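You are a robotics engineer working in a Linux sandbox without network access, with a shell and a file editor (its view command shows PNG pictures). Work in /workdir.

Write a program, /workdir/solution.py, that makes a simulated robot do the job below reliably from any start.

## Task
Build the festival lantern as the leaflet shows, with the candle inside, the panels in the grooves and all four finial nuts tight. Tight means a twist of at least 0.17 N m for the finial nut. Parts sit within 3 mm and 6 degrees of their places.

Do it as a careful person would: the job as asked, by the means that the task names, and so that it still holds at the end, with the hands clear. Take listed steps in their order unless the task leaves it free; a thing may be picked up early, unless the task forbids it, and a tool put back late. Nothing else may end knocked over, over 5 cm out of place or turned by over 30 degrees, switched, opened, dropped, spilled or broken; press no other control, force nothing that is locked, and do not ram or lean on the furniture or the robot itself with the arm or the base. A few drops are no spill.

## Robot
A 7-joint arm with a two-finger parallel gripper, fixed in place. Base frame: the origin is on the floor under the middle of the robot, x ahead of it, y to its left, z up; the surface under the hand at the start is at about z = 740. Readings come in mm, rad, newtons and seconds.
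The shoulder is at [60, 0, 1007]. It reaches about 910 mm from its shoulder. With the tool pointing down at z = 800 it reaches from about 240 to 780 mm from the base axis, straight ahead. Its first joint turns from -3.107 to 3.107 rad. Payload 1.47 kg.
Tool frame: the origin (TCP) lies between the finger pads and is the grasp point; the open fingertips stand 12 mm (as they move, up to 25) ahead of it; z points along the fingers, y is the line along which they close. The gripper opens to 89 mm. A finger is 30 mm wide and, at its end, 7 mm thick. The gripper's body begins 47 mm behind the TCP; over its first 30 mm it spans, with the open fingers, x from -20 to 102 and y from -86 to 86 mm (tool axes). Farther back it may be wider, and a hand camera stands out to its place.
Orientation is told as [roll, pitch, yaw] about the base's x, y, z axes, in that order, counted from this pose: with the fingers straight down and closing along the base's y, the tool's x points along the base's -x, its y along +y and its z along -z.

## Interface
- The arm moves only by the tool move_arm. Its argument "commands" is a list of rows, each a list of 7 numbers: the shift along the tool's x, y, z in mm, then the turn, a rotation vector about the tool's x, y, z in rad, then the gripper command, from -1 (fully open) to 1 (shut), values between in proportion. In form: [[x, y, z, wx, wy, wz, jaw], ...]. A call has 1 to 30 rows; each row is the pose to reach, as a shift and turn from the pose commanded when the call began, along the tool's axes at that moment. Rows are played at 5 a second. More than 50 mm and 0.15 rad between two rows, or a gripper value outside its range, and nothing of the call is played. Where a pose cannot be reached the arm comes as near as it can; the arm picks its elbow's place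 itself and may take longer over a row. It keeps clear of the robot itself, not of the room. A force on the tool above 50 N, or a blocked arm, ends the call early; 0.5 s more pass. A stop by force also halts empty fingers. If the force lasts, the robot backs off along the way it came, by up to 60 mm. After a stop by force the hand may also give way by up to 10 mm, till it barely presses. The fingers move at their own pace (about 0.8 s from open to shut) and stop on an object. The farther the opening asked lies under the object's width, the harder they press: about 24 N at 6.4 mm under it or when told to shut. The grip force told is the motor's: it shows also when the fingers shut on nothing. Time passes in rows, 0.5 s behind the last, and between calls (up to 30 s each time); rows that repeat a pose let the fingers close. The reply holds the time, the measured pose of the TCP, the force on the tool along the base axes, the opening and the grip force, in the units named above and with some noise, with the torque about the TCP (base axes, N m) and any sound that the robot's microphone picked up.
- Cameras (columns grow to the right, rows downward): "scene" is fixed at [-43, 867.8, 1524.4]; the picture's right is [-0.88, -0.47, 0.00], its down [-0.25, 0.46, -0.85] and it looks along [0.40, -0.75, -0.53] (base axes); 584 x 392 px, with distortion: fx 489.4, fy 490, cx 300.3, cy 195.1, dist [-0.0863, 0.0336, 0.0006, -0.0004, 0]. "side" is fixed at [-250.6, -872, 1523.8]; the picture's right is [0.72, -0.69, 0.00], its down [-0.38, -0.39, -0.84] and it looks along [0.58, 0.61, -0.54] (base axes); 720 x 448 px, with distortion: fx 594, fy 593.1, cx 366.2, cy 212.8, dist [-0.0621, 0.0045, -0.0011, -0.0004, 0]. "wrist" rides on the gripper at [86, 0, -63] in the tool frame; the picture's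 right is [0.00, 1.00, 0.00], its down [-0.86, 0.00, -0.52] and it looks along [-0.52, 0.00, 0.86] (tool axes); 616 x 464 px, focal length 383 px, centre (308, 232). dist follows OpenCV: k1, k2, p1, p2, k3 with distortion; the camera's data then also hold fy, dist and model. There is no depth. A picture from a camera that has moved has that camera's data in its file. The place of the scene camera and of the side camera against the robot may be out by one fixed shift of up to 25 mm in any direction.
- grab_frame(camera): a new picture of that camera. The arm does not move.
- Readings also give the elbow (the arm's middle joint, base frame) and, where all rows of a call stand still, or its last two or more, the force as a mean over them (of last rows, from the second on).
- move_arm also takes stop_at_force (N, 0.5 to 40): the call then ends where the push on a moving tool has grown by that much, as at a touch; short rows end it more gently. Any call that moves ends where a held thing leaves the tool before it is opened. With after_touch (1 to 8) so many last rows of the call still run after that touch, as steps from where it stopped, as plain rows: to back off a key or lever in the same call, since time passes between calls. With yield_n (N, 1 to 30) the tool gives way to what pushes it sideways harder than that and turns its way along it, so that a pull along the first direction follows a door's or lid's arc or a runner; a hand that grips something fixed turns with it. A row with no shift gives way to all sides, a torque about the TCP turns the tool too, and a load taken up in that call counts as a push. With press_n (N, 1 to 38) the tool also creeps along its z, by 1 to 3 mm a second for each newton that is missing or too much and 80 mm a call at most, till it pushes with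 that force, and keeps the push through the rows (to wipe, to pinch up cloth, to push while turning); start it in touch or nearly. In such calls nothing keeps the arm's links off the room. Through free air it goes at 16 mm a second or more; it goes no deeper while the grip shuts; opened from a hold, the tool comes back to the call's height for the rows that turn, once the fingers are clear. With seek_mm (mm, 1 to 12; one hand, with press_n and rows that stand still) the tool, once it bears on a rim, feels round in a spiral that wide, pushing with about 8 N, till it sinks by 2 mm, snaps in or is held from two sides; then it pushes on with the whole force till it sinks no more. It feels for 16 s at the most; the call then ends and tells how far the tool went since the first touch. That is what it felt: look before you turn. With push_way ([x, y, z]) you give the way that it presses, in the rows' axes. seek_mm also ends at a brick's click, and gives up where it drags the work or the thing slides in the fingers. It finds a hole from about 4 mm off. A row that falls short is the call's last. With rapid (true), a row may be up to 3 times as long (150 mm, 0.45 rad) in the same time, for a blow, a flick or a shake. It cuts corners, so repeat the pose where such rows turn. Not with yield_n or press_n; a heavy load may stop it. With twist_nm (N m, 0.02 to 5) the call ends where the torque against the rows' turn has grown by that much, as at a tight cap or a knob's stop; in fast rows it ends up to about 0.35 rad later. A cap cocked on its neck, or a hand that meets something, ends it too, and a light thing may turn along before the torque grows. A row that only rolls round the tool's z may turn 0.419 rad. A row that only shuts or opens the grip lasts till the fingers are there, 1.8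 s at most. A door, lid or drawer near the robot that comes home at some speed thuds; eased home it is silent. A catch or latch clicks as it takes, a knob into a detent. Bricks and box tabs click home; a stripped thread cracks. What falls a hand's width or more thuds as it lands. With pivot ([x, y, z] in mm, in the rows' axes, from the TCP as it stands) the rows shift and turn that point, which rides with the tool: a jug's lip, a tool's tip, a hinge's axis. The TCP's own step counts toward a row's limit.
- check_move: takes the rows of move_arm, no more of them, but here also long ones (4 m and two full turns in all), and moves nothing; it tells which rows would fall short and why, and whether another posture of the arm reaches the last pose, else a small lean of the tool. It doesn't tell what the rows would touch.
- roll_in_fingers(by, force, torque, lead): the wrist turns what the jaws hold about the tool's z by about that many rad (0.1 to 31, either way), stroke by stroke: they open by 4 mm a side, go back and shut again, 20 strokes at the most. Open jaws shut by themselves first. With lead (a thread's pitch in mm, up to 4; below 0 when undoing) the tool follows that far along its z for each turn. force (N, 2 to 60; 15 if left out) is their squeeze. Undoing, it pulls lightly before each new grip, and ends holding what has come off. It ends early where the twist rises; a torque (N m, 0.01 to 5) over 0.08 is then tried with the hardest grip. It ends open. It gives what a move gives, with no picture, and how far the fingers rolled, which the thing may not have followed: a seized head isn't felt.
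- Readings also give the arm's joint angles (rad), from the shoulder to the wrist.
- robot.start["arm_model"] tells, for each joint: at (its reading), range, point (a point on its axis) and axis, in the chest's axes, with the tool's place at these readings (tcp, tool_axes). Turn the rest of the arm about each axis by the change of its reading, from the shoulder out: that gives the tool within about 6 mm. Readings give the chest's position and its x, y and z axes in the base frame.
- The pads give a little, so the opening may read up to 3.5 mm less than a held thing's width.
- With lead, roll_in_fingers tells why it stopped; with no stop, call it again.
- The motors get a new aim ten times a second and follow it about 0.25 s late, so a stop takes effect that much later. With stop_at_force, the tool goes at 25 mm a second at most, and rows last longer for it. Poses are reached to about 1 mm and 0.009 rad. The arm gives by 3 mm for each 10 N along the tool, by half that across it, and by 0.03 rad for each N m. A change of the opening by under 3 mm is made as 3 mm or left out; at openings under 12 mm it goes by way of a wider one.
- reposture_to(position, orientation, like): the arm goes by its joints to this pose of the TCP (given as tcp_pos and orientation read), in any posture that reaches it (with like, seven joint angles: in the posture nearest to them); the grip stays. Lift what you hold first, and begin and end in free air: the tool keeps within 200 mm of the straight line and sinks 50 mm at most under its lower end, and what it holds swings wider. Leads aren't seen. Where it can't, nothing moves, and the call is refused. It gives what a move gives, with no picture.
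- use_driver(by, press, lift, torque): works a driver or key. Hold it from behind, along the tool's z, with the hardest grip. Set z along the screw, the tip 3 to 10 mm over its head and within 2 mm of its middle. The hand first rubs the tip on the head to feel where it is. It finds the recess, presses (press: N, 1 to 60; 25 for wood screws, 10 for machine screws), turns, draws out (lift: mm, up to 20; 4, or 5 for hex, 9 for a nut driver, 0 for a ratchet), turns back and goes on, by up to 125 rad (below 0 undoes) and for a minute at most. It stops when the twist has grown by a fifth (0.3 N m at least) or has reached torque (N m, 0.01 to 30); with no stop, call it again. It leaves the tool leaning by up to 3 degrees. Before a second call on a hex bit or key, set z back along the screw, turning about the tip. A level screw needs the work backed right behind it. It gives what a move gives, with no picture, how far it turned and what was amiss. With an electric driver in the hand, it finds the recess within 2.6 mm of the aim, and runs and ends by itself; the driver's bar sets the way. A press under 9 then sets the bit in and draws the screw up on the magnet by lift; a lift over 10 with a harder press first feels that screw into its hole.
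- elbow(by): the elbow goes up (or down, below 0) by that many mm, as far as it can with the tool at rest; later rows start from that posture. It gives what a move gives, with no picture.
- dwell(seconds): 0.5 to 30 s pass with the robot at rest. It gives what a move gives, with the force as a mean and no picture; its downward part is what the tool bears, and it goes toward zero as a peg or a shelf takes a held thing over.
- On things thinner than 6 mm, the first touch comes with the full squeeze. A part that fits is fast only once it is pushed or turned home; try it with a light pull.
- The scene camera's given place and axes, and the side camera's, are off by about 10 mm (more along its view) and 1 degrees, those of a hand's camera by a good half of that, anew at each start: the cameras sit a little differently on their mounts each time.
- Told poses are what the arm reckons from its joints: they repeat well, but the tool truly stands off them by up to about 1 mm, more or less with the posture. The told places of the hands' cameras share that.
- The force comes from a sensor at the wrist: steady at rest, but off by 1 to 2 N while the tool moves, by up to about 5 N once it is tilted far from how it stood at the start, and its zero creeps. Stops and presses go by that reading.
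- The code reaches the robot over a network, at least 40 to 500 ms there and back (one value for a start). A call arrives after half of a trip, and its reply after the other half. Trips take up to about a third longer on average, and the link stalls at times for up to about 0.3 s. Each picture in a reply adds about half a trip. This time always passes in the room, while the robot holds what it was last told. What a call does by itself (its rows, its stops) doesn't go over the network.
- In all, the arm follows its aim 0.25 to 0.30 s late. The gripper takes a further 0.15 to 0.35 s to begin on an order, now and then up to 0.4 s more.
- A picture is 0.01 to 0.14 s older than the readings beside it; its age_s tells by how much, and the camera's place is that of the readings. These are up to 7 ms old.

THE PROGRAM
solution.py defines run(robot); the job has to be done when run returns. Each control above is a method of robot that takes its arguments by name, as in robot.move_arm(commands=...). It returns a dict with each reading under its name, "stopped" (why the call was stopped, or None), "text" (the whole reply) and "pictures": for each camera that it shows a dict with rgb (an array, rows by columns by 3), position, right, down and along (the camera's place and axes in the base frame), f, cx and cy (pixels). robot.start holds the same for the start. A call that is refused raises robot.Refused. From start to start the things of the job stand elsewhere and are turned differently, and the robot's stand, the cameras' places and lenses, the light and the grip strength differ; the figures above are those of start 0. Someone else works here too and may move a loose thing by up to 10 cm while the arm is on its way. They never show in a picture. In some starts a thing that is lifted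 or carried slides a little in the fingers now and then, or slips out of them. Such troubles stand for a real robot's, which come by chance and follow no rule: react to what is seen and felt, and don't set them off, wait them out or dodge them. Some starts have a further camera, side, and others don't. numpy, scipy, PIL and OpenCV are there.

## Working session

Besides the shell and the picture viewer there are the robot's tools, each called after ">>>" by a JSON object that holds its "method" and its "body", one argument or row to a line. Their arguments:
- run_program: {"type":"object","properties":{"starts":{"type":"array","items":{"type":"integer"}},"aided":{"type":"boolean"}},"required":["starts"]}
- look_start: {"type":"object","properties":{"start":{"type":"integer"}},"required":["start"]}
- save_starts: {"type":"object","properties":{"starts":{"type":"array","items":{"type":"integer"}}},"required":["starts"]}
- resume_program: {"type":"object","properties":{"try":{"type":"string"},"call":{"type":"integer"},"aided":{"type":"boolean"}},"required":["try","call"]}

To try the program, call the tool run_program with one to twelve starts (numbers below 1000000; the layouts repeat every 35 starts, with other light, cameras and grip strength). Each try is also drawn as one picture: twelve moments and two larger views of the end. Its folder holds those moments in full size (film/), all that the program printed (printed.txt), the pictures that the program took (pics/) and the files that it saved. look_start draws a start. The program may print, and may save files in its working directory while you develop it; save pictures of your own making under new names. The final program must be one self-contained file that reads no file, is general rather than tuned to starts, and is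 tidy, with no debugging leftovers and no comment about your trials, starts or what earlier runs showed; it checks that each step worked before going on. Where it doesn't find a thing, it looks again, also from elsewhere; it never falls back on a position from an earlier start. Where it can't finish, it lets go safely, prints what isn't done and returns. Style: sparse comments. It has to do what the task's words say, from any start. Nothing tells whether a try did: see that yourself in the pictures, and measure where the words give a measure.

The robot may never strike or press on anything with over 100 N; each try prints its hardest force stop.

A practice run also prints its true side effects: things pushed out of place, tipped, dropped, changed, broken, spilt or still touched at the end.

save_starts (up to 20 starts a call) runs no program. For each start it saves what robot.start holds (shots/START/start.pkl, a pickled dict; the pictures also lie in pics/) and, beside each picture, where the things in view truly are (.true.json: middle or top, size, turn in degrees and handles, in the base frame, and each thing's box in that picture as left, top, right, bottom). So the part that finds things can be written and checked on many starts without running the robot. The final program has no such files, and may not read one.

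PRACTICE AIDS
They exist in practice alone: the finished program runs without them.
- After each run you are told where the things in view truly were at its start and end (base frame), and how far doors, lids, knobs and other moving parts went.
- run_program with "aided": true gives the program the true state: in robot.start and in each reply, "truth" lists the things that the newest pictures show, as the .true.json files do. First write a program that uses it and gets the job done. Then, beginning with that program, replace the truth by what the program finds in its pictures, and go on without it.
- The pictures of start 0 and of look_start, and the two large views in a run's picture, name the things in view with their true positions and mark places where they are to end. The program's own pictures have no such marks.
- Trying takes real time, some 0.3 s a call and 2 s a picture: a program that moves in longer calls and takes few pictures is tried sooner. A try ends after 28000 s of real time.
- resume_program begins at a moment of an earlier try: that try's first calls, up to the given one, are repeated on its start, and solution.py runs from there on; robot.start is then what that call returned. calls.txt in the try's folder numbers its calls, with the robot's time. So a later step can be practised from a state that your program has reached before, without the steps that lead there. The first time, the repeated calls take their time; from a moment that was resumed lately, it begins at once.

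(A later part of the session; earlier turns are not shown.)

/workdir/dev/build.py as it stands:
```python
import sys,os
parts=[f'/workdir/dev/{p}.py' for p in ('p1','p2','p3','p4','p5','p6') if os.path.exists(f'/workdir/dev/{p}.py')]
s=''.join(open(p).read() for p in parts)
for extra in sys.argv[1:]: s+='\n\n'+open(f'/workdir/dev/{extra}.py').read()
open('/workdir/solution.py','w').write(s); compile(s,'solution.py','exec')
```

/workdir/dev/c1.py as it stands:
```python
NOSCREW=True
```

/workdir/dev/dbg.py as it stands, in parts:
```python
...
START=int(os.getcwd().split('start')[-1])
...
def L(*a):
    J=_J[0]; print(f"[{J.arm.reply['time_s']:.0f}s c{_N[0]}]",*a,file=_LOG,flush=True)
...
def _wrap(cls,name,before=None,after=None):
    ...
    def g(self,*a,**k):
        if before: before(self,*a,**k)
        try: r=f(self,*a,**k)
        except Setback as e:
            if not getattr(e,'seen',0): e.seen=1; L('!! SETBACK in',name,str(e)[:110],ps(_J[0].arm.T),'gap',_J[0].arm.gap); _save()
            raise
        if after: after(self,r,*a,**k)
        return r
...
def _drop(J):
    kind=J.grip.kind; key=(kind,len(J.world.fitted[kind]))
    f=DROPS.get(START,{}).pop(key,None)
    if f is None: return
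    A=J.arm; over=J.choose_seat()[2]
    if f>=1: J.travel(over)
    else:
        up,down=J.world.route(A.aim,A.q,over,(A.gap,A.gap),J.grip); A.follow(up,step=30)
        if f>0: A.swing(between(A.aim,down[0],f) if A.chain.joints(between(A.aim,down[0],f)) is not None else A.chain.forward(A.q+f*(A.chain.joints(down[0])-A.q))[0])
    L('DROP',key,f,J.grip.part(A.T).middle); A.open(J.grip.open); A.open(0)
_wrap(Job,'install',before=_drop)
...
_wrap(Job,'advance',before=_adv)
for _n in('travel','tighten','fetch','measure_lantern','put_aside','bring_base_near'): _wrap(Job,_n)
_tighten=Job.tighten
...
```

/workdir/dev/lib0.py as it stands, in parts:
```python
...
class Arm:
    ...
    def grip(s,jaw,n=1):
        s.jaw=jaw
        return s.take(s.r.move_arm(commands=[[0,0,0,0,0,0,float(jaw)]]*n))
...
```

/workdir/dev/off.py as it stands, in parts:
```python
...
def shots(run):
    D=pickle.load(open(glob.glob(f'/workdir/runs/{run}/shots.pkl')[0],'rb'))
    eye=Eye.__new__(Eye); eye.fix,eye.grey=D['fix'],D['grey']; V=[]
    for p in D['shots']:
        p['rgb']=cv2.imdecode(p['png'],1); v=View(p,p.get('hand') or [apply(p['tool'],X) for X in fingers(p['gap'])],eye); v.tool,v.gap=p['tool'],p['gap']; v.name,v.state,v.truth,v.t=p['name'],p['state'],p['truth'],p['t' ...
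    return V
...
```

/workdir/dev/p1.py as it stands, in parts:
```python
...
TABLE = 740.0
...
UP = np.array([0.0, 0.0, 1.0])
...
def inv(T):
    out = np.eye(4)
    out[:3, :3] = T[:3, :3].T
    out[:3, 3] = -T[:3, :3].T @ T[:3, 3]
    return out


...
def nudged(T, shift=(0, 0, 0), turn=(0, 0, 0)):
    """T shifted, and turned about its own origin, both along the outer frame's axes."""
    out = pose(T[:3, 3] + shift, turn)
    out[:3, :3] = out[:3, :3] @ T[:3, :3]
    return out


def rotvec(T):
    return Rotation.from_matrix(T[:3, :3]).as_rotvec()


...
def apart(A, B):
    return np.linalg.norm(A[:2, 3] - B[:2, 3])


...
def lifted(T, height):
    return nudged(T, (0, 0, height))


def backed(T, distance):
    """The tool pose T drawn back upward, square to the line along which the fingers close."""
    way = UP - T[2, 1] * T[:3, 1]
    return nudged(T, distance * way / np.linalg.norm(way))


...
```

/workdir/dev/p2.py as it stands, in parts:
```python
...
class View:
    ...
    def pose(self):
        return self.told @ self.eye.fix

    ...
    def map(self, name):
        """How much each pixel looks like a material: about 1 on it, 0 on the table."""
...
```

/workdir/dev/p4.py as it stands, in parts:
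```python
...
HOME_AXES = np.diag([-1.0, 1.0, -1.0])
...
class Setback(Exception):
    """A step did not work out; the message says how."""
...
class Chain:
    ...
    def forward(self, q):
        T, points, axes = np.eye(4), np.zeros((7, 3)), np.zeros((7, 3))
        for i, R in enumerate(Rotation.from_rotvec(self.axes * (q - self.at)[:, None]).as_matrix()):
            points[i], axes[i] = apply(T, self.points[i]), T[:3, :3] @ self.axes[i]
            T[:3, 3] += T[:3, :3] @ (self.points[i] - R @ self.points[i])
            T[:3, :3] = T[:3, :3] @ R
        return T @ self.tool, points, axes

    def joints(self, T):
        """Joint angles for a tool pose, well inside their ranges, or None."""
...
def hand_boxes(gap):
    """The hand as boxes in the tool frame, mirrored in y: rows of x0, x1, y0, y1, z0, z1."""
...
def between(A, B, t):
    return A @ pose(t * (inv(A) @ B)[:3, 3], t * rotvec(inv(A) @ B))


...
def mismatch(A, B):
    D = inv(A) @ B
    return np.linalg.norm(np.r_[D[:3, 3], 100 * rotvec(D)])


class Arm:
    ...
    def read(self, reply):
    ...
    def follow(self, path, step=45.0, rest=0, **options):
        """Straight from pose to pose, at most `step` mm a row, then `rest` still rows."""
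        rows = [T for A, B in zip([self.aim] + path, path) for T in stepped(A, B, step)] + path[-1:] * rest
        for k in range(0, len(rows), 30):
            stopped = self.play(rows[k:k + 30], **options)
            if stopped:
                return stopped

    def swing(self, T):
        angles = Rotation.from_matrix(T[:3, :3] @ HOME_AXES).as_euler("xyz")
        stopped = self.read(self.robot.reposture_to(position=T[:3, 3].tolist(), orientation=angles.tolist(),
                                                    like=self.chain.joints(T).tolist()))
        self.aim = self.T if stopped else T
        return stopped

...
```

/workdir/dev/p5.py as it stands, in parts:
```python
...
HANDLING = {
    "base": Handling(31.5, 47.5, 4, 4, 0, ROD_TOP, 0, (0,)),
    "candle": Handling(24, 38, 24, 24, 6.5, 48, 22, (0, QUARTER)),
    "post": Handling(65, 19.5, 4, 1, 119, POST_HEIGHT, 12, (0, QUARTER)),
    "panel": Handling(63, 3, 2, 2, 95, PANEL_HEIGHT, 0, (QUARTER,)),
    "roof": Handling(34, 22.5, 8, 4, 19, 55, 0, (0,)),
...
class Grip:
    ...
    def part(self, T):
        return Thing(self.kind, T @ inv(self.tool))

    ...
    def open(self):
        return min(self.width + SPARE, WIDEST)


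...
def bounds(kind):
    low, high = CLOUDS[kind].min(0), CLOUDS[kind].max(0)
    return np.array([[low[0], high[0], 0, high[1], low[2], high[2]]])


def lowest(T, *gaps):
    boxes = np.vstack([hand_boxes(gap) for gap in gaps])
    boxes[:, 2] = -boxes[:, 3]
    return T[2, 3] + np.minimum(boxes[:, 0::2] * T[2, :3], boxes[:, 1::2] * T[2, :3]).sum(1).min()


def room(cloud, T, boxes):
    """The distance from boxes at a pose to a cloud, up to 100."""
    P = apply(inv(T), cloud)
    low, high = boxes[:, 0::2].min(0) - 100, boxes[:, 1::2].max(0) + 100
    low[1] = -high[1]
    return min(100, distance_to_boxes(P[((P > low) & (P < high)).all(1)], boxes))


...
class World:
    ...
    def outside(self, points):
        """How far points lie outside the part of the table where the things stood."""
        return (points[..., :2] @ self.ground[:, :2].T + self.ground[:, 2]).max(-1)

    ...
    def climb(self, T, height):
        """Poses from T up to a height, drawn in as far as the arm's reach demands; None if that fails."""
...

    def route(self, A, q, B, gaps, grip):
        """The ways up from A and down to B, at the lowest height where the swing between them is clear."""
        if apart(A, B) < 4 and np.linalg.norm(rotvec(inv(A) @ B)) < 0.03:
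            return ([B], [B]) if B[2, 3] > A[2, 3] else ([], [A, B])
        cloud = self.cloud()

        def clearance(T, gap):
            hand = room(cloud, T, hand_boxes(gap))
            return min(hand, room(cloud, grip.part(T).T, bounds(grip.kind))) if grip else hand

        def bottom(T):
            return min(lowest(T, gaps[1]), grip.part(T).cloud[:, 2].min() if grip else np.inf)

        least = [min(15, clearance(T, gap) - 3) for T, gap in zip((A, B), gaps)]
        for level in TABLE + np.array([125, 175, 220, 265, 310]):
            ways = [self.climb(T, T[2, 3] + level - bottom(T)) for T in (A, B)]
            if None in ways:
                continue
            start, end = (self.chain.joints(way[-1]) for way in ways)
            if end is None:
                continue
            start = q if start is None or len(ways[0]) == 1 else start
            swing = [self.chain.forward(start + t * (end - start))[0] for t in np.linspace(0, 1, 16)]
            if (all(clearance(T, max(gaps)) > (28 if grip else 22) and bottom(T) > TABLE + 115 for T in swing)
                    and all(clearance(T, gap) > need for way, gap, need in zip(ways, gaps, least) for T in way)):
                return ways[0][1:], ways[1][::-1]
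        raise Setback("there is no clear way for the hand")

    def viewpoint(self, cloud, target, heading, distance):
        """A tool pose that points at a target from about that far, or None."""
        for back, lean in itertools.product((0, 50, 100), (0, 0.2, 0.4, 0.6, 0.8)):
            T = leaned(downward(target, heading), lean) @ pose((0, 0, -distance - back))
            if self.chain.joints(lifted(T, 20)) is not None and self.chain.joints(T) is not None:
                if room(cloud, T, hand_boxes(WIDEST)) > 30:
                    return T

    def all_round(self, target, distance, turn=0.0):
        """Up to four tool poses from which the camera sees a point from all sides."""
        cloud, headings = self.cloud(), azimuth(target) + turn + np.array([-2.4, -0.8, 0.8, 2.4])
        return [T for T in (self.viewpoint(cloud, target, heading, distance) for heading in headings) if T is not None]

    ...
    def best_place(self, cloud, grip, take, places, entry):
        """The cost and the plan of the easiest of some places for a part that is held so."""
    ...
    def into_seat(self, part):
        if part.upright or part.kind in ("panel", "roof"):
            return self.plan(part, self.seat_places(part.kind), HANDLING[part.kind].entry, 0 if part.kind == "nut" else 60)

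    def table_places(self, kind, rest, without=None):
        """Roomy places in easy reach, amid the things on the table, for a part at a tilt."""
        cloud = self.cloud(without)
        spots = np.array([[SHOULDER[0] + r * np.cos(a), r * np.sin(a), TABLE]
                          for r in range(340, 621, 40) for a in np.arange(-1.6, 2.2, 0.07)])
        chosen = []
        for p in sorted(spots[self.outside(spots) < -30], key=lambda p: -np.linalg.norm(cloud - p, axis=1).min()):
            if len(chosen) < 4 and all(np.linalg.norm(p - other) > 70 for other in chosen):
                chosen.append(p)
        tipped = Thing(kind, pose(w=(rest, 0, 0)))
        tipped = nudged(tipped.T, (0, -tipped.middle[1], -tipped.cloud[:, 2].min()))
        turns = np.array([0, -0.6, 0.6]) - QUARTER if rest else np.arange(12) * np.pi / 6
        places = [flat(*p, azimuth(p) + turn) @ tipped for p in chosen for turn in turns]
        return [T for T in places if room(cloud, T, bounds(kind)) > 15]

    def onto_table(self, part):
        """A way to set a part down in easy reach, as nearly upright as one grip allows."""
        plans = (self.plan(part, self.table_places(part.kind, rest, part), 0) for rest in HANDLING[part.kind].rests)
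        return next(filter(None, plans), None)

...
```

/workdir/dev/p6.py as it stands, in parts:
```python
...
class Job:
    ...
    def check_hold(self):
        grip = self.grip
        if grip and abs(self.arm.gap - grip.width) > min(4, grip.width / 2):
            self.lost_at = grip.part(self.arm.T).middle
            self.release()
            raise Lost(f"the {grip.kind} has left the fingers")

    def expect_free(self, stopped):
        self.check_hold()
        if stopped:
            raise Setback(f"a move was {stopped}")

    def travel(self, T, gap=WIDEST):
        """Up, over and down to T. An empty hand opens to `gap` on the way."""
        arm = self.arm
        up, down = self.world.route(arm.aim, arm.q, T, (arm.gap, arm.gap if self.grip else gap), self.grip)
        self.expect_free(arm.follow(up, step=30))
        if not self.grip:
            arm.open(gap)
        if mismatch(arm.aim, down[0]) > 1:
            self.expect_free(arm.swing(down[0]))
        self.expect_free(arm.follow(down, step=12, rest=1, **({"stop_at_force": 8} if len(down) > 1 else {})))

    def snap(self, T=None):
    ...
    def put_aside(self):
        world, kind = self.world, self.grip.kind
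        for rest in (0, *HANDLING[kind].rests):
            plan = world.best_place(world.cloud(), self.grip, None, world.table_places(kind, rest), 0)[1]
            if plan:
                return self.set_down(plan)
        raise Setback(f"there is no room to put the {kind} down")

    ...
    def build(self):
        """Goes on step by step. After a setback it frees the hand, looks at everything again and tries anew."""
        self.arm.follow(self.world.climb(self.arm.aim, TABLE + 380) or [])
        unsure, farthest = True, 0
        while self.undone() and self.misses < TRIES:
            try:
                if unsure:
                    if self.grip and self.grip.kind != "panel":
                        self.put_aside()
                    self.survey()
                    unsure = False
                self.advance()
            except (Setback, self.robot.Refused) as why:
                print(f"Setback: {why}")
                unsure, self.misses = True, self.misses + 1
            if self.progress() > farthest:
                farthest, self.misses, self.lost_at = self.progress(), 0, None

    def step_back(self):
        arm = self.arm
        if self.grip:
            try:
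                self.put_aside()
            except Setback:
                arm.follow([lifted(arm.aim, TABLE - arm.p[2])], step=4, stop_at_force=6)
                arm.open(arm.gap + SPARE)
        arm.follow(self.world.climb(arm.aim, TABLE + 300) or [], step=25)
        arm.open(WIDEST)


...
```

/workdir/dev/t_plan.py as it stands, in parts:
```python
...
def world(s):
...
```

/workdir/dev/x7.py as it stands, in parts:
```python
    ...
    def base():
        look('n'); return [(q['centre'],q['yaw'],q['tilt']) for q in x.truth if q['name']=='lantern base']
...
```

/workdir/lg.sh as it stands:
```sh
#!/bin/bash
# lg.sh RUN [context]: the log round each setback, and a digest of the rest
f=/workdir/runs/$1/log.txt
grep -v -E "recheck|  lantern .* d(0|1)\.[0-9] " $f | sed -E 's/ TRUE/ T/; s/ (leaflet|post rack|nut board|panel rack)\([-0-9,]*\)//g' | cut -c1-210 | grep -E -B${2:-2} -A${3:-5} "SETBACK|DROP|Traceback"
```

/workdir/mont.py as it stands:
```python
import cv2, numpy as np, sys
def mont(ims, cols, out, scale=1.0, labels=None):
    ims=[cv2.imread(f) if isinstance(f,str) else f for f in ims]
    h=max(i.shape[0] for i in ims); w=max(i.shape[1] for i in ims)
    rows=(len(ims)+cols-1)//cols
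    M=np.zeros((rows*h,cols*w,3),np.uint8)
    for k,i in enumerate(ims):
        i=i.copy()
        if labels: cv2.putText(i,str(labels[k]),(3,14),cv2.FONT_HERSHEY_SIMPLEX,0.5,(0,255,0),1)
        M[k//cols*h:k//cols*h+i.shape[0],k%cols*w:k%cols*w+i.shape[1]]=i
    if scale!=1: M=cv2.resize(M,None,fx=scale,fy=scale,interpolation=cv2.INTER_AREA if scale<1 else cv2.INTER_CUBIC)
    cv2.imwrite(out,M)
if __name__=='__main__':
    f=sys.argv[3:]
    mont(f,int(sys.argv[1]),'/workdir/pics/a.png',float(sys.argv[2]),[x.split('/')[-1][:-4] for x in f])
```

View /workdir/pics/t1.png

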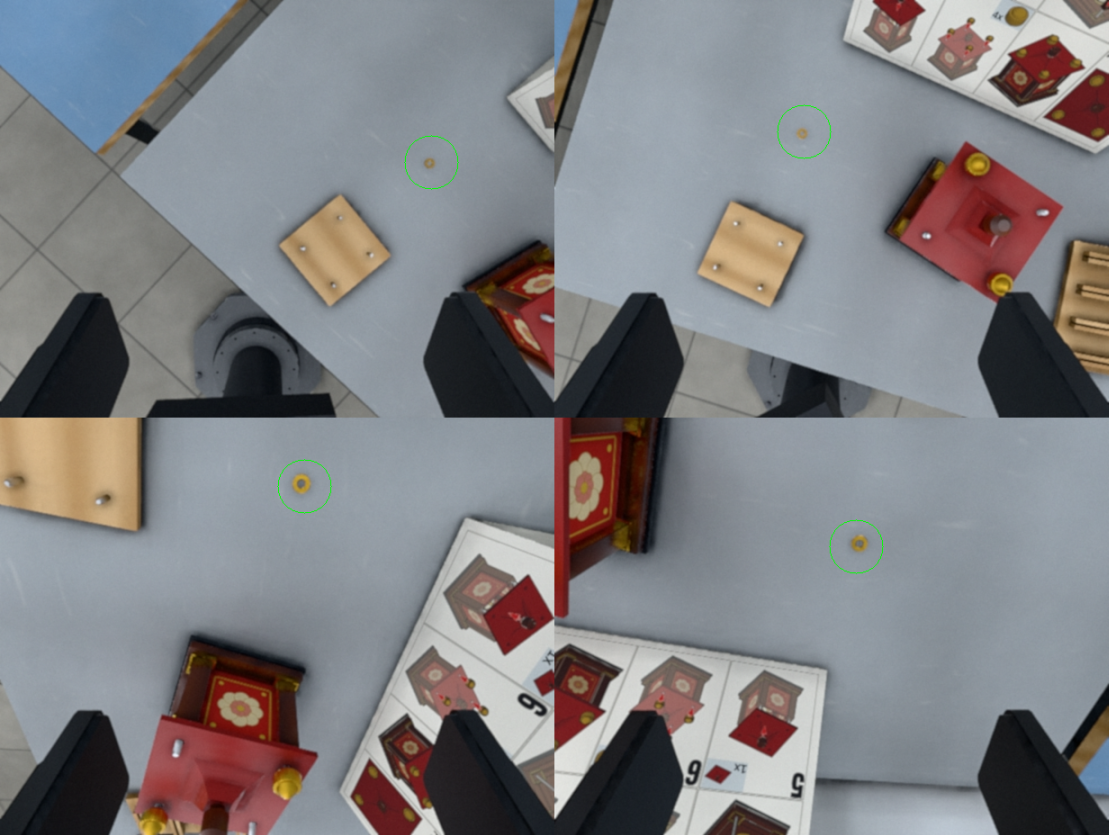

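```bash
cd /workdir
python3 - <<'EOF'
def sub(p,*pairs):
    s=open(p).read()
    for a,b in pairs:
        assert s.count(a)==1,(p,a,s.count(a)); s=s.replace(a,b)
    open(p,'w').write(s)
s=open('dev/p5.py').read()
old=s[s.index('    def route(self'):s.index('    def viewpoint(self')]
new='''    def route(self, A, q, B, gaps, grip):
        """The ways up from A, across, and down to B, as low as they are clear."""
        if apart(A, B) < 4 and np.linalg.norm(rotvec(inv(A) @ B)) < 0.06:
            return ([B], [], []) if B[2, 3] > A[2, 3] else ([], [], [B])
        cloud = self.cloud()

        def clearance(T, gap):
            hand = room(cloud, T, hand_boxes(gap))
            return min(hand, room(cloud, grip.part(T).T, bounds(grip.kind))) if grip else hand

        def bottom(T):
            return min(lowest(T, gaps[1]), grip.part(T).cloud[:, 2].min() if grip else np.inf) - TABLE

        def clear(T):
            return clearance(T, max(gaps)) > (28 if grip else 22) and bottom(T) > (35 if grip else 115)

        least = [min(15, clearance(T, gap) - 3) for T, gap in zip((A, B), gaps)]
        for level in (125, 175, 220, 265, 310):
            up, down = ways = [self.climb(T, T[2, 3] + level - bottom(T)) for T in (A, B)]
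            if None in ways:
                continue
            start, end = (self.chain.joints(way[-1]) for way in ways)
            if end is None:
                continue
            start = q if start is None or len(up) == 1 else start
            steps = 2 + int(max(apart(up[-1], down[-1]) / 25, np.abs(end - start).max() / 0.12))
            across = [self.chain.forward(start + t * (end - start))[0] for t in np.arange(1, steps) / steps] + down[-1:]
            if all(map(clear, across)) and all(clearance(T, gap) > need for way, gap, need in zip(ways, gaps, least) for T in way):
                if grip:
                    return [], self.sagged(up + across + down[-2::-1], clear), []
                return up[1:], across, down[-2::-1]
        raise Setback("there is no clear way for the hand")

    def sagged(self, path, clear):
        """A path let down wherever that is clear, so that what slips out has not far to fall."""
        heights = []
        for T in path:
            while clear(lifted(T, -10)) and self.chain.joints(lifted(T, -10)) is not None:
                T = lifted(T, -10)
            heights.append(T[2, 3])
        low = [lifted(T, min(0, max(heights[k:k + 3]) - T[2, 3])) for k, T in enumerate(path[1:-1])]
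        return [T for before, T in zip(path[:1] + low, low) if mismatch(before, T) > 6] + path[-1:]

'''
s=s.replace(old,new); open('dev/p5.py','w').write(s)
sub('dev/p5.py',
('0 if part.kind == "nut" else 60)','30 if part.kind == "nut" else 60)'),
('''    def table_places(self, kind, rest, without=None):
        """Roomy places in easy reach, amid the things on the table, for a part at a tilt."""
        cloud = self.cloud(without)
''','''    def table_places(self, part, rest):
        """Roomy places in easy reach, amid the things on the table and not far off its way, for a part at a tilt."""
        cloud, kind = self.cloud(part), part.kind

        def drawback(p):
            detour = apart(pose(p), part.T) + apart(pose(p), self.base.T)
            return 0.15 * detour - min(np.linalg.norm(cloud - p, axis=1).min(), 110)

'''),
('key=lambda p: -np.linalg.norm(cloud - p, axis=1).min()):\n            if len(chosen) < 4','key=drawback):\n            if len(chosen) < 5'),
('self.table_places(part.kind, rest, part)','self.table_places(part, rest)'))
sub('dev/p6.py',
('''        up, down = self.world.route(arm.aim, arm.q, T, (arm.gap, arm.gap if self.grip else gap), self.grip)
        self.expect_free(arm.follow(up, step=30))
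        if not self.grip:
            arm.open(gap)
        if mismatch(arm.aim, down[0]) > 1:
            self.expect_free(arm.swing(down[0]))
        self.expect_free(arm.follow(down, step=12, rest=1, **({"stop_at_force": 8} if len(down) > 1 else {})))
''','''        up, across, down = self.world.route(arm.aim, arm.q, T, (arm.gap, arm.gap if self.grip else gap), self.grip)
        self.expect_free(arm.follow(up, step=30))
        if self.grip:
            self.expect_free(arm.follow(across, step=35, rest=1))
        else:
            arm.open(gap)
            self.expect_free(across and arm.swing(across))
        self.expect_free(arm.follow(down, step=12, rest=1, stop_at_force=8) if down else arm.follow([T]))
'''),
('''        world, kind = self.world, self.grip.kind
        for rest in (0, *HANDLING[kind].rests):
            plan = world.best_place(world.cloud(), self.grip, None, world.table_places(kind, rest), 0)[1]
''','''        world, kind = self.world, self.grip.kind
        for rest in (0, *HANDLING[kind].rests):
            plan = world.best_place(world.cloud(), self.grip, None, world.table_places(self.grip.part(self.arm.T), rest), 0)[1]
'''),
('except (Setback, self.robot.Refused) as why:','except (Setback, self.robot.Refused) as why:'),
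('''            except Setback:
                arm.follow([lifted(arm.aim, TABLE''','''            except (Setback, self.robot.Refused):
                arm.follow([lifted(arm.aim, TABLE'''))
sub('dev/p4.py',
('''    def swing(self, T):
        angles = Rotation.from_matrix(T[:3, :3] @ HOME_AXES).as_euler("xyz")
        stopped = self.read(self.robot.reposture_to(position=T[:3, 3].tolist(), orientation=angles.tolist(),
                                                    like=self.chain.joints(T).tolist()))
''','''    def swing(self, path):
        """To the end of a path by the joints, which keeps the posture; along it by rows if that is refused."""
        T = path[-1]
        angles = Rotation.from_matrix(T[:3, :3] @ HOME_AXES).as_euler("xyz")
        try:
            stopped = self.read(self.robot.reposture_to(position=T[:3, 3].tolist(), orientation=angles.tolist(),
                                                        like=self.chain.joints(T).tolist()))
        except self.robot.Refused:
            return self.follow(path)
'''))
sub('dev/dbg.py',
('''        up,down=J.world.route(A.aim,A.q,over,(A.gap,A.gap),J.grip); A.follow(up,step=30)
        if f>0: A.swing(between(A.aim,down[0],f) if A.chain.joints(between(A.aim,down[0],f)) is not None else A.chain.forward(A.q+f*(A.chain.joints(down[0])-A.q))[0])
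''','''        way=J.world.route(A.aim,A.q,over,(A.gap,A.gap),J.grip)[1]; A.follow(way[:1+int(f*len(way))],step=35)
'''),
("for _n in('travel',","""def _drift(s,r,T,*a):
    q=s.arm.chain.joints(T)
    if s.grip and q is not None and np.abs(s.arm.q-q).max()>0.25: L('  drift',(s.arm.q-q).round(2).tolist(),s.arm.reply['elbow'])
_wrap(Job,'travel',after=_drift)
for _n in('travel',"""))
EOF
cat dev/t_plan.py
```

```text
exec(open('/workdir/dev/off.py').read())
import time
def world(s):
    st=pickle.load(open(f'/workdir/shots/{s}/start.pkl','rb')); W=World(Chain(st))
    W.base=Thing('base',tru(s,'lantern base')[0])
    for k,n in (('candle','electric candle'),('post','grooved post'),('panel','lantern panel'),('roof','lantern roof'),('nut','finial nut')):
        for T in tru(s,n):
            if k=='nut':
                x=[x for x in ALL[s] if x['name']==n and np.hypot(x['centre'][0]-T[0,3],x['centre'][1]-T[1,3])<3][0]
                if x['tilt']>20:
                    t=min(NUT_RESTS,key=lambda r:abs(r-np.radians(x['tilt'])))
                    T=flat(T[0,3],T[1,3],TABLE,np.radians(x['yaw'])+QUARTER)@pose(w=(t,0,0)); T=nudged(T,[*(np.array(x['centre'][:2])-apply(T,(0,0,12))[:2]),TABLE-Thing('nut',T).cloud[:,2].min()])
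            W.loose.append(Thing(k,T))
    for k,r in (('post','post rack'),('panel','panel rack')):
        P=[t.T for t in W.loose if t.kind==k]; c=np.mean([T[:3,3] for T in P],0)
        W.loose.append(Thing(r,flat(c[0],c[1],TABLE,yaw_of(P[0]))))
    for T in tru(s,'finial holder'): W.loose.append(Thing('nut board',T))
    W.ground=ConvexHull(W.cloud()[:,:2]).equations
    return W
ang=lambda T: np.degrees(np.arccos(np.clip(-T[2,2],-1,1)))
def bring(W,part,out):
    kind=part.kind
    for _ in range(5):
        P=W.into_seat(part); seat=bool(P)
        if not P: P=W.onto_table(part)
        if not P: out.append(f'{kind} NONE r{radius(part.middle):.0f} t{np.degrees(tilt_of(part.T)):.0f}'); break
        h=HANDLING[kind]
        if W.climb(backed(P.take,30),P.take[2,3]+h.top-h.point+48) is None: out.append('NOCLIMB')
        W.loose.remove(part); place=P.grip.part(P.leave)
        try:
            A=backed(P.take,25); W.route(A,W.chain.joints(A),lifted(P.leave,SLIDE+max(h.entry+5,TABLE+ROD_TOP-place.T[2,3]) if seat else 40),(P.grip.width,)*2,P.grip)
        except Setback: out.append('NOROUTE '+kind)
        if seat:
            if ang(P.take)>1 or P.early: out.append(f'{kind} p{ang(P.take):.0f}/{ang(P.leave):.0f} w{P.grip.width:.0f} e{P.early:.0f}')
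            return min(W.vacant(kind),key=lambda k:apart(W.seated(kind,k).T,place.T))
        out.append(f'{kind} ferry r{radius(part.middle):.0f} t{np.degrees(tilt_of(part.T)):.0f}->{np.degrees(tilt_of(place.T)):.0f} p{ang(P.take):.0f}/{ang(P.leave):.0f}'); part=place; W.loose.append(part)
    W.loose.remove(part); return W.vacant(kind)[0]
def near(W,out):
    if farthest_rod(W.base.T)>EASY_REACH:
        try:
            goal=W.within_reach(); P=W.plan(W.base,[goal],0,20)
            out.append(f'drag {apart(goal,W.base.T):.0f}/{np.degrees(yaw_of(inv(goal)@W.base.T)):.0f} '+(f'p{ang(P.take):.0f}' if P else 'NONE')); W.base.T=goal
        except Setback as e: out.append('DRAG FAIL')
if __name__=='__main__':
  for s in map(int,sys.argv[1:]):
    W=world(s); t0=time.time(); out=[]; near(W,out)
    for kind in SEATS:
        while W.vacant(kind):
            part=min((t for t in W.loose if t.kind==kind),key=lambda t:radius(t.middle))
            k=bring(W,part,out); W.fitted[kind].append(k)
    print(s,f'{time.time()-t0:.0f}s',out,flush=True)
```

```bash
cd /workdir; sed -i 's/arm.follow(across, step=35, rest=1)/arm.follow(across, step=35)/' dev/p6.py
python3 - <<'EOF'
p='/workdir/dev/t_plan.py'; s=open(p).read()
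s=s.replace("A=backed(P.take,25); W.route(","A=backed(P.take,25); t1=time.time(); R=W.route(")
s=s.replace("        except Setback: out.append('NOROUTE '+kind)","            if os.environ.get('V'): print(kind,f'{time.time()-t1:.1f}s',[int(P.grip.part(T).cloud[:,2].min()-TABLE) for T in R[1]])\n        except Setback: out.append('NOROUTE '+kind)")
open(p,'w').write(s)
EOF
(V=1 python3 dev/t_plan.py 5; python3 dev/t_plan.py 1 4 9 13) > /tmp/a.txt 2>&1 & python3 dev/t_plan.py 19 25 31 34 23 11 > /tmp/b.txt 2>&1; wait; cat /tmp/a.txt /tmp/b.txt
```

```text
candle 0.2s [45, 73, 81, 87, 87, 161, 165, 167, 168, 167, 166]
post 0.7s [62, 141, 143, 145, 145, 145, 137, 37, 46, 55, 55, 101, 168, 174, 175, 171]
post 0.5s [62, 136, 137, 148, 148, 148, 148, 139, 39, 49, 69, 159, 159, 159, 158, 157, 175, 175, 175, 171]
post 0.5s [62, 64, 64, 44, 44, 84, 164, 174, 174, 174, 174, 174, 175, 171]
post 0.4s [62, 65, 65, 45, 45, 45, 35, 35, 105, 175, 175, 175, 171]
panel 0.4s [62, 115, 135, 135, 135, 135, 135, 135, 115, 135, 165, 174, 175, 166]
panel 0.4s [62, 135, 135, 135, 135, 135, 125, 135, 155, 175, 175, 175, 165, 174, 175, 166]
panel 0.6s [62, 115, 126, 136, 136, 136, 136, 136, 37, 37, 47, 167, 167, 167, 167, 166, 176, 176, 175, 175, 175, 166]
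panel 0.7s [62, 55, 55, 55, 55, 55, 45, 45, 35, 45, 45, 65, 85, 145, 165, 175, 175, 175, 175, 175, 175, 175, 166]
roof 0.3s [45, 165, 175, 175, 175, 175, 175, 175, 175, 175, 171]
nut 1.0s [50, 75, 86, 152, 166, 169, 190, 210, 210, 210, 211, 211, 211, 206, 176, 171]
nut 1.2s [45, 75, 139, 152, 165, 166, 176, 176, 183, 200, 200, 200, 195, 176, 171]
nut 1.2s [45, 43, 43, 42, 44, 85, 146, 156, 166, 175, 203, 211, 211, 211, 208, 204, 176, 171]
nut 0.9s [45, 44, 40, 44, 44, 44, 42, 42, 42, 84, 106, 148, 159, 169, 170, 171]
5 54s ['nut p10/10 w24 e0', 'nut p10/10 w24 e0']
1 57s ['drag 114/-0 p0', 'panel p10/10 w3 e0', 'roof p10/10 w22 e0', 'nut ferry r724 t138->42 p60/36', 'nut ferry r540 t42->0 p0/42']
4 42s ['roof p10/10 w22 e0']
9 43s ['drag 77/-0 p0', 'panel p20/20 w83 e45', 'roof p10/10 w22 e0', 'nut p20/20 w24 e0']
13 52s ['panel p10/10 w83 e44', 'roof p20/20 w22 e0', 'nut ferry r724 t90->42 p15/50', 'nut ferry r500 t42->0 p0/42', 'nut p30/30 w24 e0']
19 44s ['post p20/20 w20 e0', 'post p20/20 w20 e0', 'nut p10/10 w24 e0']
25 46s ['panel p10/10 w83 e44', 'roof p30/30 w22 e0', 'nut p10/10 w24 e0', 'nut p20/20 w24 e0']
31 43s ['drag 97/-0 p0', 'roof p10/10 w22 e0', 'nut p10/10 w24 e0', 'nut p30/30 w24 e0']
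34 48s ['drag 38/0 p0', 'nut ferry r654 t42->0 p0/42', 'nut p10/10 w24 e0']
23 38s ['drag 27/-0 p0', 'panel p10/10 w3 e0', 'roof p10/10 w22 e0', 'nut ferry r847 t0->0 p40/40']
11 47s ['drag 34/-0 p0', 'panel p10/10 w83 e44', 'roof p10/10 w22 e0', 'nut p10/10 w24 e0', 'nut p10/10 w24 e0']
```

```bash
cd /workdir; python3 - <<'EOF'
s=open('dev/p5.py').read()
old=s[s.index('        def clear(T):\n            return clearance'):s.index('    def viewpoint(self')]
new='''        def clear(T):
            return bottom(T) > (35 if grip else 115) and clearance(T, max(gaps)) > (28 if grip else 22)

        def fall(path):
            return sum(np.linalg.norm(T[:3, 3] - S[:3, 3]) * bottom(T) for S, T in zip(path, path[1:]))

        least = [min(15, clearance(T, gap) - 3) for T, gap in zip((A, B), gaps)]
        for level in (125, 175, 220, 265, 310):
            up, down = ways = [self.climb(T, T[2, 3] + level - bottom(T)) for T in (A, B)]
            if None in ways or self.chain.joints(down[-1]) is None:
                continue
            start = self.chain.joints(up[-1])
            start = q if start is None or (len(up) == 1 and not grip) else start
            swings = [self.swing(start, down[-1], bow) for bow in ((0, -70, 70, -140, 140) if grip else (0,))]
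            swings = [swing for swing in swings if swing and all(map(clear, swing))]
            if swings and all(clearance(T, gap) > need for way, gap, need in zip(ways, gaps, least) for T in way):
                if grip:
                    return [], min((self.sagged(up + swing + down[-2::-1], clear) for swing in swings), key=fall), []
                return up[1:], swings[0], down[-2::-1]
        raise Setback("there is no clear way for the hand")

    def swing(self, q, B, bow):
        """The tool's poses as the joints turn evenly from q to B, bowed sideways; None if that leaves the table or the reach."""
        turn, chord = self.chain.joints(B) - q, B[:3, 3] - self.chain.forward(q)[0][:3, 3]
        side = np.cross(UP, chord) / (np.hypot(*chord[:2]) + 1)
        steps = 2 + int(max((np.linalg.norm(chord) + 2 * abs(bow)) / 28, np.abs(turn).max() / 0.15))
        path = [nudged(self.chain.forward(q + t * turn)[0], bow * np.sin(np.pi * t) * side) for t in np.arange(1, steps) / steps]
        if not bow or all(self.outside(T[:3, 3]) < 10 and self.chain.joints(T) is not None for T in path[::2]):
            return path + [B]

    def sagged(self, path, clear):
        """A path let down wherever that is clear, so that what slips out has not far to fall."""
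        heights = []
        for T in path:
            drop = next(d for d in itertools.count(0, 15) if not clear(lifted(T, -d - 15)))
            heights.append(T[2, 3] - (drop if drop and self.chain.joints(lifted(T, -drop)) is not None else 0))
        low = [lifted(T, min(0, max(heights[k:k + 3]) - T[2, 3])) for k, T in enumerate(path[1:-1])]
        return [T for before, T in zip(path[:1] + low, low) if mismatch(before, T) > 8] + path[-1:]

'''
s=s.replace(old,new); open('dev/p5.py','w').write(s)
EOF
V=1 python3 dev/t_plan.py 5
```

```text
candle 0.7s [50, 85, 85, 85, 159, 163, 166, 168, 167, 166]
post 0.4s [62, 72, 68, 68, 57, 49, 49, 43, 45, 48, 50, 52, 54, 54, 54, 59, 105, 165, 167, 168, 169, 169, 170, 170, 171]
post 1.3s [62, 72, 70, 71, 72, 72, 72, 58, 58, 44, 44, 44, 44, 44, 44, 44, 44, 44, 44, 103, 163, 177, 177, 177, 176, 175, 175, 175, 171]
post 0.4s [62, 72, 67, 67, 54, 45, 48, 48, 48, 39, 41, 43, 46, 48, 48, 48, 54, 54, 54, 106, 166, 168, 171]
post 0.8s [62, 72, 67, 67, 59, 61, 61, 61, 48, 40, 43, 45, 47, 49, 49, 49, 41, 44, 106, 166, 168, 171]
panel 1.7s [62, 55, 55, 55, 55, 55, 40, 40, 40, 40, 40, 40, 55, 55, 55, 130, 160, 175, 175, 175, 175, 166]
panel 1.4s [62, 55, 55, 55, 55, 55, 55, 40, 55, 145, 160, 175, 175, 175, 175, 160, 175, 175, 175, 166]
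panel 1.5s [62, 55, 56, 56, 56, 56, 56, 42, 42, 42, 42, 42, 42, 57, 57, 146, 146, 146, 160, 175, 175, 175, 166]
panel 1.2s [62, 55, 55, 55, 55, 55, 40, 55, 55, 70, 145, 160, 175, 175, 175, 175, 175, 175, 166]
roof 0.8s [50, 130, 175, 175, 175, 175, 175, 175, 175, 175, 171]
nut 1.4s [50, 75, 104, 109, 113, 113, 113, 108, 108, 108, 99, 149, 150, 152, 153, 154, 169, 170, 171, 171, 171, 171]
nut 1.4s [50, 86, 107, 107, 107, 103, 103, 101, 104, 137, 154, 155, 170, 171, 171, 171]
nut 2.7s [50, 44, 46, 48, 50, 66, 66, 66, 70, 85, 86, 86, 116, 146, 160, 175, 189, 189, 189, 199, 212, 212, 212, 195, 192, 181, 171]
nut 1.6s [50, 49, 47, 47, 54, 57, 60, 63, 66, 66, 66, 58, 90, 91, 138, 154, 169, 170, 170, 171]
5 58s ['nut p10/10 w24 e0', 'nut p10/10 w24 e0']
```

```bash
cd /workdir; python3 - <<'EOF'
p='/workdir/dev/dbg.py'; s=open(p).read()
s=s.replace("f=DROPS.get(START,{}).pop(key,None)\n    if f is None: return\n","todo=DROPS.get(START,{}).get(key)\n    if not todo: return\n    f=todo.pop(0)\n")
s=s.replace("A.open(J.grip.open); A.open(0)","A.open(J.grip.open); A.open(0); J.check_hold()")
open(p,'w').write(s)
EOF
cat > dev/c1.py <<'EOF'
NOSCREW=True
DROPS={3:{('candle',0):[.4],('post',0):[.5],('post',2):[.8],('panel',0):[.4],('panel',2):[.7],('roof',0):[.4],('nut',0):[.4],('nut',1):[.9]},
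       12:{('candle',0):[.8],('post',1):[.3],('post',3):[.9],('panel',1):[.2],('panel',3):[.9],('roof',0):[.8],('nut',0):[.6],('nut',2):[1]}}
EOF
python3 dev/build.py dbg c1
```

```text
(no output)
```

>>> {"method": "run_program", "body": {
  "starts": [3,12],
  "aided": true
}}

```text
start 3: the program ran to its end; ended at 1834 s after 1050 calls; force stops 0; side effects: none; picture: runs/023_start3/film.png
truly, at the start (base frame, mm): lantern base middle [419.0, -97.0, 810.0], turned -10.0 degrees; electric candle middle [387.0, 305.0, 774.0], turned -108.0 degrees; lantern roof middle [546.0, 196.0, 767.0], turned 35.0 degrees; grooved post middle [377.0, 139.0, 802.0], turned -93.0 degrees; grooved post middle [374.0, 69.0, 802.0], turned -3.0 degrees; grooved post middle [307.0, 142.0, 802.0], turned 87.0 degrees; grooved post middle [304.0, 73.0, 802.0], turned 177.0 degrees; lantern panel middle [435.0, -299.0, 799.0], turned -85.0 degrees; lantern panel middle [484.0, -295.0, 799.0], turned -85.0 degrees; lantern panel middle [534.0, -290.0, 799.0], turned -85.0 degrees; lantern panel middle [584.0, -286.0, 799.0], turned -85.0 degrees; finial nut middle [519.0, -486.0, 752.0], turned -99.0 degrees; finial nut middle [576.0, -169.0, 752.0], turned -134.0 degrees; finial nut middle [346.0, -470.0, 752.0], turned -75.0 degrees; finial nut middle [310.0, -308.0, 752.0], turned 18.0 degrees; post holder middle [341.0, 106.0, 755.0], turned -93.0 degrees
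truly, at the end (base frame, mm): lantern base middle [419.0, -97.0, 810.0], turned -10.0 degrees; electric candle middle [419.0, -96.0, 796.0], turned -155.0 degrees; lantern roof middle [546.0, 196.0, 767.0], turned 35.0 degrees; grooved post middle [380.0, -41.0, 812.0], turned -99.0 degrees; grooved post middle [363.0, -136.0, 812.0], turned -10.0 degrees; grooved post middle [458.0, -153.0, 812.0], turned 80.0 degrees; grooved post middle [475.0, -57.0, 812.0], turned 170.0 degrees; lantern panel middle [487.0, -261.0, 793.0], turned 34.0 degrees; lantern panel middle [479.0, -295.0, 799.0], turned -85.0 degrees; lantern panel middle [467.0, -105.0, 814.0], turned -100.0 degrees; lantern panel middle [428.0, -49.0, 814.0], turned -10.0 degrees; finial nut middle [519.0, -486.0, 752.0], turned -99.0 degrees; finial nut middle [576.0, -169.0, 752.0], turned -134.0 degrees; finial nut middle [346.0, -470.0, 752.0], turned -75.0 degrees; finial nut middle [310.0, -308.0, 752.0], turned 18.0 degrees; panel holder middle [506.0, -293.0, 753.0], turned -85.0 degrees
Setback: the candle has left the fingers
Setback: the post has left the fingers
Setback: the post has left the fingers
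Setback: no post is to be seen
Setback: the panel has left the fingers
Setback: the panel has moved
Setback: the hand finds no grip on the panel
Setback: the hand finds no grip on the panel
Setback: the hand finds no grip on the panel
Setback: the hand finds no grip on the panel
Setback: the hand finds no grip on the panel
Setback: the hand finds no grip on the panel
Setback: a move was stopped in row 22: the force on the tool changed by as much as was asked; the commanded pose now lies on the row's line, as far along as the tool got
Setback: the hand finds no grip on the panel
Setback: the hand finds no grip on the panel
Setback: the hand finds no grip on the panel
Setback: the hand finds no grip on the panel
Setback: a move was stopped in row 22: the force on the tool changed by as much as was asked; the commanded pose now lies on the row's line, as far along as the tool got
Setback: the hand finds no grip on the panel
Setback: the hand finds no grip on the panel
Not done: 2 x panel to be fitted, 1 x roof to be fitted, 4 x nut to be fitted, 4 x nut to be tightened
END {'candle': 1, 'post': 4, 'panel': 2, 'roof': 0, 'nut': 0} tight 0 1834s real 1989s cpu 192

start 12: the program ran to its end; ended at 1845 s after 1127 calls; force stops 0; side effects: none; picture: runs/023_start12/film.png
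truly, at the start (base frame, mm): lantern base middle [358.0, 347.0, 810.0], turned 26.0 degrees; electric candle middle [69.0, 619.0, 774.0], turned -142.0 degrees; lantern roof middle [248.0, 646.0, 767.0], turned 162.0 degrees; grooved post middle [94.0, 534.0, 802.0], turned -39.0 degrees; grooved post middle [148.0, 490.0, 802.0], turned 51.0 degrees; grooved post middle [50.0, 479.0, 802.0], turned 141.0 degrees; grooved post middle [105.0, 436.0, 802.0], turned -129.0 degrees; lantern panel middle [531.0, 158.0, 799.0], turned -39.0 degrees; lantern panel middle [562.0, 197.0, 799.0], turned -39.0 degrees; lantern panel middle [594.0, 235.0, 799.0], turned -39.0 degrees; lantern panel middle [626.0, 274.0, 799.0], turned -39.0 degrees; finial nut middle [448.0, 156.0, 752.0], turned 146.0 degrees; finial nut middle [629.0, 351.0, 752.0], turned -113.0 degrees; finial nut middle [457.0, 69.0, 752.0], turned -121.0 degrees; finial nut middle [639.0, 110.0, 764.0], turned 116.0 degrees; panel holder middle [579.0, 217.0, 753.0], turned -39.0 degrees
truly, at the end (base frame, mm): lantern base middle [358.0, 347.0, 810.0], turned 26.0 degrees; electric candle middle [358.0, 347.0, 796.0], turned 130.0 degrees; lantern roof middle [248.0, 646.0, 767.0], turned 162.0 degrees; grooved post middle [294.0, 369.0, 812.0], turned -64.0 degrees; grooved post middle [336.0, 283.0, 812.0], turned 26.0 degrees; grooved post middle [381.0, 411.0, 812.0], turned -154.0 degrees; grooved post middle [423.0, 325.0, 812.0], turned 116.0 degrees; lantern panel middle [380.0, 304.0, 814.0], turned 26.0 degrees; lantern panel middle [522.0, 267.0, 749.0], turned -39.0 degrees; lantern panel middle [338.0, 390.0, 814.0], turned 26.0 degrees; lantern panel middle [316.0, 326.0, 814.0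], turned 116.0 degrees; finial nut middle [448.0, 156.0, 752.0], turned 146.0 degrees; finial nut middle [629.0, 351.0, 752.0], turned -113.0 degrees; finial nut middle [457.0, 69.0, 752.0], turned -121.0 degrees; finial nut middle [639.0, 110.0, 764.0], turned 116.0 degrees; panel holder middle [578.0, 215.0, 753.0], turned -39.0 degrees
Setback: the candle has left the fingers
Setback: the post has left the fingers
Setback: the hand finds no grip on the post
Setback: the post isn't where it was
Setback: the post isn't where it was
Setback: the post has left the fingers
Setback: the panel has left the fingers
Setback: the hand finds no grip on the panel
Setback: the panel has moved
Setback: the hand finds no grip on the panel
Setback: the fingers didn't get the panel
Setback: the hand finds no grip on the panel
Setback: the hand finds no grip on the panel
Setback: the hand finds no grip on the panel
Setback: the hand finds no grip on the panel
Setback: the hand finds no grip on the panel
Setback: the hand finds no grip on the panel
Setback: the hand finds no grip on the panel
Setback: the hand finds no grip on the panel
Not done: 1 x panel to be fitted, 1 x roof to be fitted, 4 x nut to be fitted, 4 x nut to be tightened
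END {'candle': 1, 'post': 4, 'panel': 3, 'roof': 0, 'nut': 0} tight 0 1845s real 2014s cpu 190
```

```bash
cd /workdir; for s in 3 12; do echo == $s; grep -E "DROP|locate|SETBACK|set down|drift|take .* t1[0-7]" runs/023_start$s/log.txt | sed -E 's/ TRUE/ T/; s/!! SETBACK in/!!/; s/ gap [0-9.]+//; s/ grip.*//' | cut -c1-150 | awk '{k=$0; sub(/^\[[^]]*\]/,"",k)} /no grip on the panel/{n++; if(n>1) next} /locate .* panel/{m++; if(m>5) next} {print}' ; done
```

```text
== 3
[93s c46] DROP ('candle', 0) 0.4 [454.7 124.1 806.6]
[99s c49] !! advance the candle has left the fingers (454.9,125.1,822.7 y21.1 t180)
[186s c99]   drift [0.26, -0.01, -0.24, 0.0, -0.09, 0.01, 0.08] [17.0, -13.1, 1300.8]
[230s c120] DROP ('post', 0) 0.5 [302.2 -82.4 830.6]
[235s c123] !! advance the post has left the fingers (302.3,-82.3,863.2 y-6.0 t180)
[282s c158]   locate 43 post (301.7,-82.4,740.0 y85.5 t0) [301.7 -82.4 790. ] T [302.0, -82.0, 790.0] y175.0 t0
[366s c195]   drift [0.6, -0.03, -0.56, -0.0, -0.11, 0.01, 0.09] [55.0, -30.1, 1303.1]
[413s c216] DROP ('post', 2) 0.8 [459.  -16.7 936.8]
[418s c219] !! advance the post has left the fingers (459.1,-16.6,969.4 y9.1 t180)
[466s c253]   locate 65 post None  
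[506s c268]   drift [0.25, -0.01, -0.21, 0.0, -0.12, 0.01, 0.11] [-45.1, -24.0, 1285.2]
[521s c273] !! fetch no post is to be seen (380.0,-41.5,843.7 y80.2 t180)
[569s c308]   locate 80 post (459.2,-17.5,740.0 y0.9 t0) [459.2 -17.5 790. ] T [459.0, -17.0, 790.0] y-90.0 t0
[604s c321] take post (459.4,-16.7,822.1 y-91.1 t170) leave (362.3,-135.7,844.1 y-9.9 t170) early 0
[611s c323]   drift [0.55, -0.08, -0.46, -0.01, -0.37, 0.05, 0.32] [-93.9, -39.1, 1259.1]
[657s c344] DROP ('panel', 0) 0.4 [ 450.5 -192.7  966.4]
[662s c347] !! advance the panel has left the fingers (450.0,-193.4,998.6 y-55.0 t180)
[711s c381]   locate 98 panel (494.8,-262.7,745.0 y124.7 t5) [ 491.4 -264.7  791.9] T [490.0, -261.0, 793.0] y34.0 t90
[731s c390] !! take the panel has moved (492.8,-265.8,914.9 y33.4 t170)
[779s c423]   locate 112 panel (462.6,-222.4,794.5 y26.0 t89) [ 489.3 -261.1  795.3] T [490.0, -261.0, 793.0] y34.0 t90
[794s c429] !! fetch the hand finds no
[845s c462]   locate 125 panel (515.6,-301.1,792.9 y42.1 t89) [ 489.4 -262.1  793.6] T [490.0, -261.0, 793.0] y34.0 t90
[858s c468] !! fetch the hand finds no
[910s c501]   locate 138 panel (463.1,-222.9,795.0 y-148.7 t90) [ 489.6 -261.8  795.2] T [490.0, -261.0, 793.0] y34.0 t90
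[1025s c567]   locate 146 panel (463.5,-223.4,793.7 y-152.2 t89) [ 490.  -262.2  794.3] T [490.0, -261.0, 793.0] y34.0 t90
[1025s c567] !! fetch the hand finds no
[1099s c612] !! fetch the hand finds no
[1165s c651] !! fetch the hand finds no
[1226s c690] !! fetch the hand finds no
[1353s c758] !! take a move was stopped in row 22: the force on the tool changed by as much as was asked; the commanded pose now li (484.8,-257.3,846.
[1426s c804] !! fetch the hand finds no
[1492s c843] !! fetch the hand finds no
[1555s c882] !! fetch the hand finds no
[1629s c927] !! fetch the hand finds no
[1703s c970] !! take a move was stopped in row 22: the force on the tool changed by as much as was asked; the commanded pose now li (484.6,-258.2,846.
[1767s c1010] !! fetch the hand finds no
[1830s c1049] !! fetch the hand finds no
== 12
[86s c47] DROP ('candle', 0) 0.8 [328.4 409.4 929.1]
[91s c50] !! advance the candle has left the fingers (328.5,410.5,945.3 y38.3 t180)
[259s c142] DROP ('post', 1) 0.3 [126.8 434.1 851.8]
[264s c145] !! advance the post has left the fingers (126.4,434.4,883.8 y67.9 t180)
[308s c179]   locate 47 post (125.3,434.4,752.0 y63.8 t0) [125.7 434.6 802. ] T [126.0, 435.0, 802.0] y154.0 t0
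[324s c185] !! fetch the hand finds no
[371s c218]   locate 60 post (125.5,859.3,838.1 y26.4 t43) [140.9 828.5 874.4] T [94.0, 534.0, 802.0] y-39.0 t0
[404s c236]   locate 66 post (126.0,434.9,740.0 y154.6 t0) [126.  434.9 790. ] T [126.0, 435.0, 802.0] y154.0 t0
[412s c242] !! examine the post isn't where it was (125.8,434.7,930.0 y88.0 t180)
[457s c275]   locate 79 post (117.7,429.5,752.1 y153.2 t6) [122.1 432.2 801.8] T [126.0, 435.0, 802.0] y154.0 t0
[522s c309]   locate 87 post (123.8,432.9,740.0 y44.1 t0) [123.8 432.9 790. ] T [126.0, 435.0, 802.0] y154.0 t0
[532s c315] !! examine the post isn't where it was (123.8,432.5,930.3 y98.6 t180)
[572s c348]   locate 100 post None  
[605s c366]   locate 106 post (125.8,436.0,751.2 y-25.4 t1) [125.9 434.9 801.2] T [126.0, 435.0, 802.0] y154.0 t0
[681s c402] DROP ('post', 3) 0.9 [281.  386.5 958. ]
[686s c405] !! advance the post has left the fingers (280.9,386.6,990.0 y118.7 t180)
[728s c439]   locate 124 post (272.9,404.6,749.8 y-162.6 t90) [258.  452.4 749.8] T [258.0, 452.0, 750.0] y-166.0 t90
[752s c451]   locate 128 post (243.5,500.7,749.8 y15.5 t90) [256.8 452.5 749.8] T [258.0, 452.0, 750.0] y-166.0 t90
[771s c458] take post (251.9,470.1,771.5 y105.5 t150) leave (382.0,530.3,808.3 y-33.3 t120) early 0
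[782s c461]   drift [0.38, 0.1, -0.65, 0.05, 0.5, -0.22, -0.2] [46.0, 275.8, 1116.0]
[789s c464] set down (400.2,518.3,740.0 y-123.3 t0)
[926s c535] DROP ('panel', 1) 0.2 [504.6 213.2 842.6]
[930s c538] !! advance the panel has left the fingers (505.4,213.3,875.4 y-27.5 t180)
[970s c573]   locate 151 panel (540.0,310.8,741.5 y-35.9 t90) [512.4 272.8 741.5] T [513.0, 272.0, 748.0] y-36.0 t90
[996s c587]   locate 155 panel (539.2,309.9,741.5 y-36.4 t90) [511.3 272.1 741.5] T [513.0, 272.0, 748.0] y-36.0 t90
[996s c587] !! fetch the hand finds no
[1042s c620]   locate 166 panel (539.9,310.0,741.5 y-36.4 t90) [512.  272.2 741.5] T [513.0, 272.0, 748.0] y-36.0 t90
[1061s c630] !! take the panel has moved (595.3,235.7,910.6 y-38.9 t180)
[1106s c664]   locate 180 panel (540.0,309.8,741.5 y-36.3 t90) [512.2 271.9 741.5] T [513.0, 272.0, 748.0] y-36.0 t90
[1140s c679]   drift [-0.32, -0.0, 0.32, 0.0, -0.0, -0.0, 0.0] [94.0, 44.9, 1298.9]
[1174s c698]   locate 188 panel (484.4,234.2,741.5 y-36.1 t90) [512.1 272.2 741.5] T [513.0, 273.0, 748.0] y-36.0 t90
[1174s c698] !! fetch the hand finds no
[1259s c749] !! take the fingers didn't get the panel (535.5,307.6,771.9 y53.9 t171)
[1340s c798]   drift [-0.33, -0.01, 0.3, 0.0, 0.07, -0.0, -0.06] [41.2, 5.9, 1303.9]
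[1376s c817] !! fetch the hand finds no
[1440s c862] !! fetch the hand finds no
[1506s c907] !! fetch the hand finds no
[1577s c952] !! fetch the hand finds no
[1644s c997] !! fetch the hand finds no
[1698s c1036] !! fetch the hand finds no
[1770s c1081] !! fetch the hand finds no
[1842s c1126] !! fetch the hand finds no
```

```bash
cd /workdir; cat > t.py <<'EOF'
exec(open('/workdir/dev/off.py').read())
ims=[]
for s,p in ((3,(487,-261,793)),(12,(522,267,749))):
    V=shots(f'023_start{s}')
    ex=[v for v in V if v.name=='examine'][-4:]
    ims+=[v.rgb[:,:,::-1] for v in ex[:3]]
mont(ims,3,'/workdir/pics/t1.png',0.75)
EOF
python3 t.py
```

```text
(no output)
```

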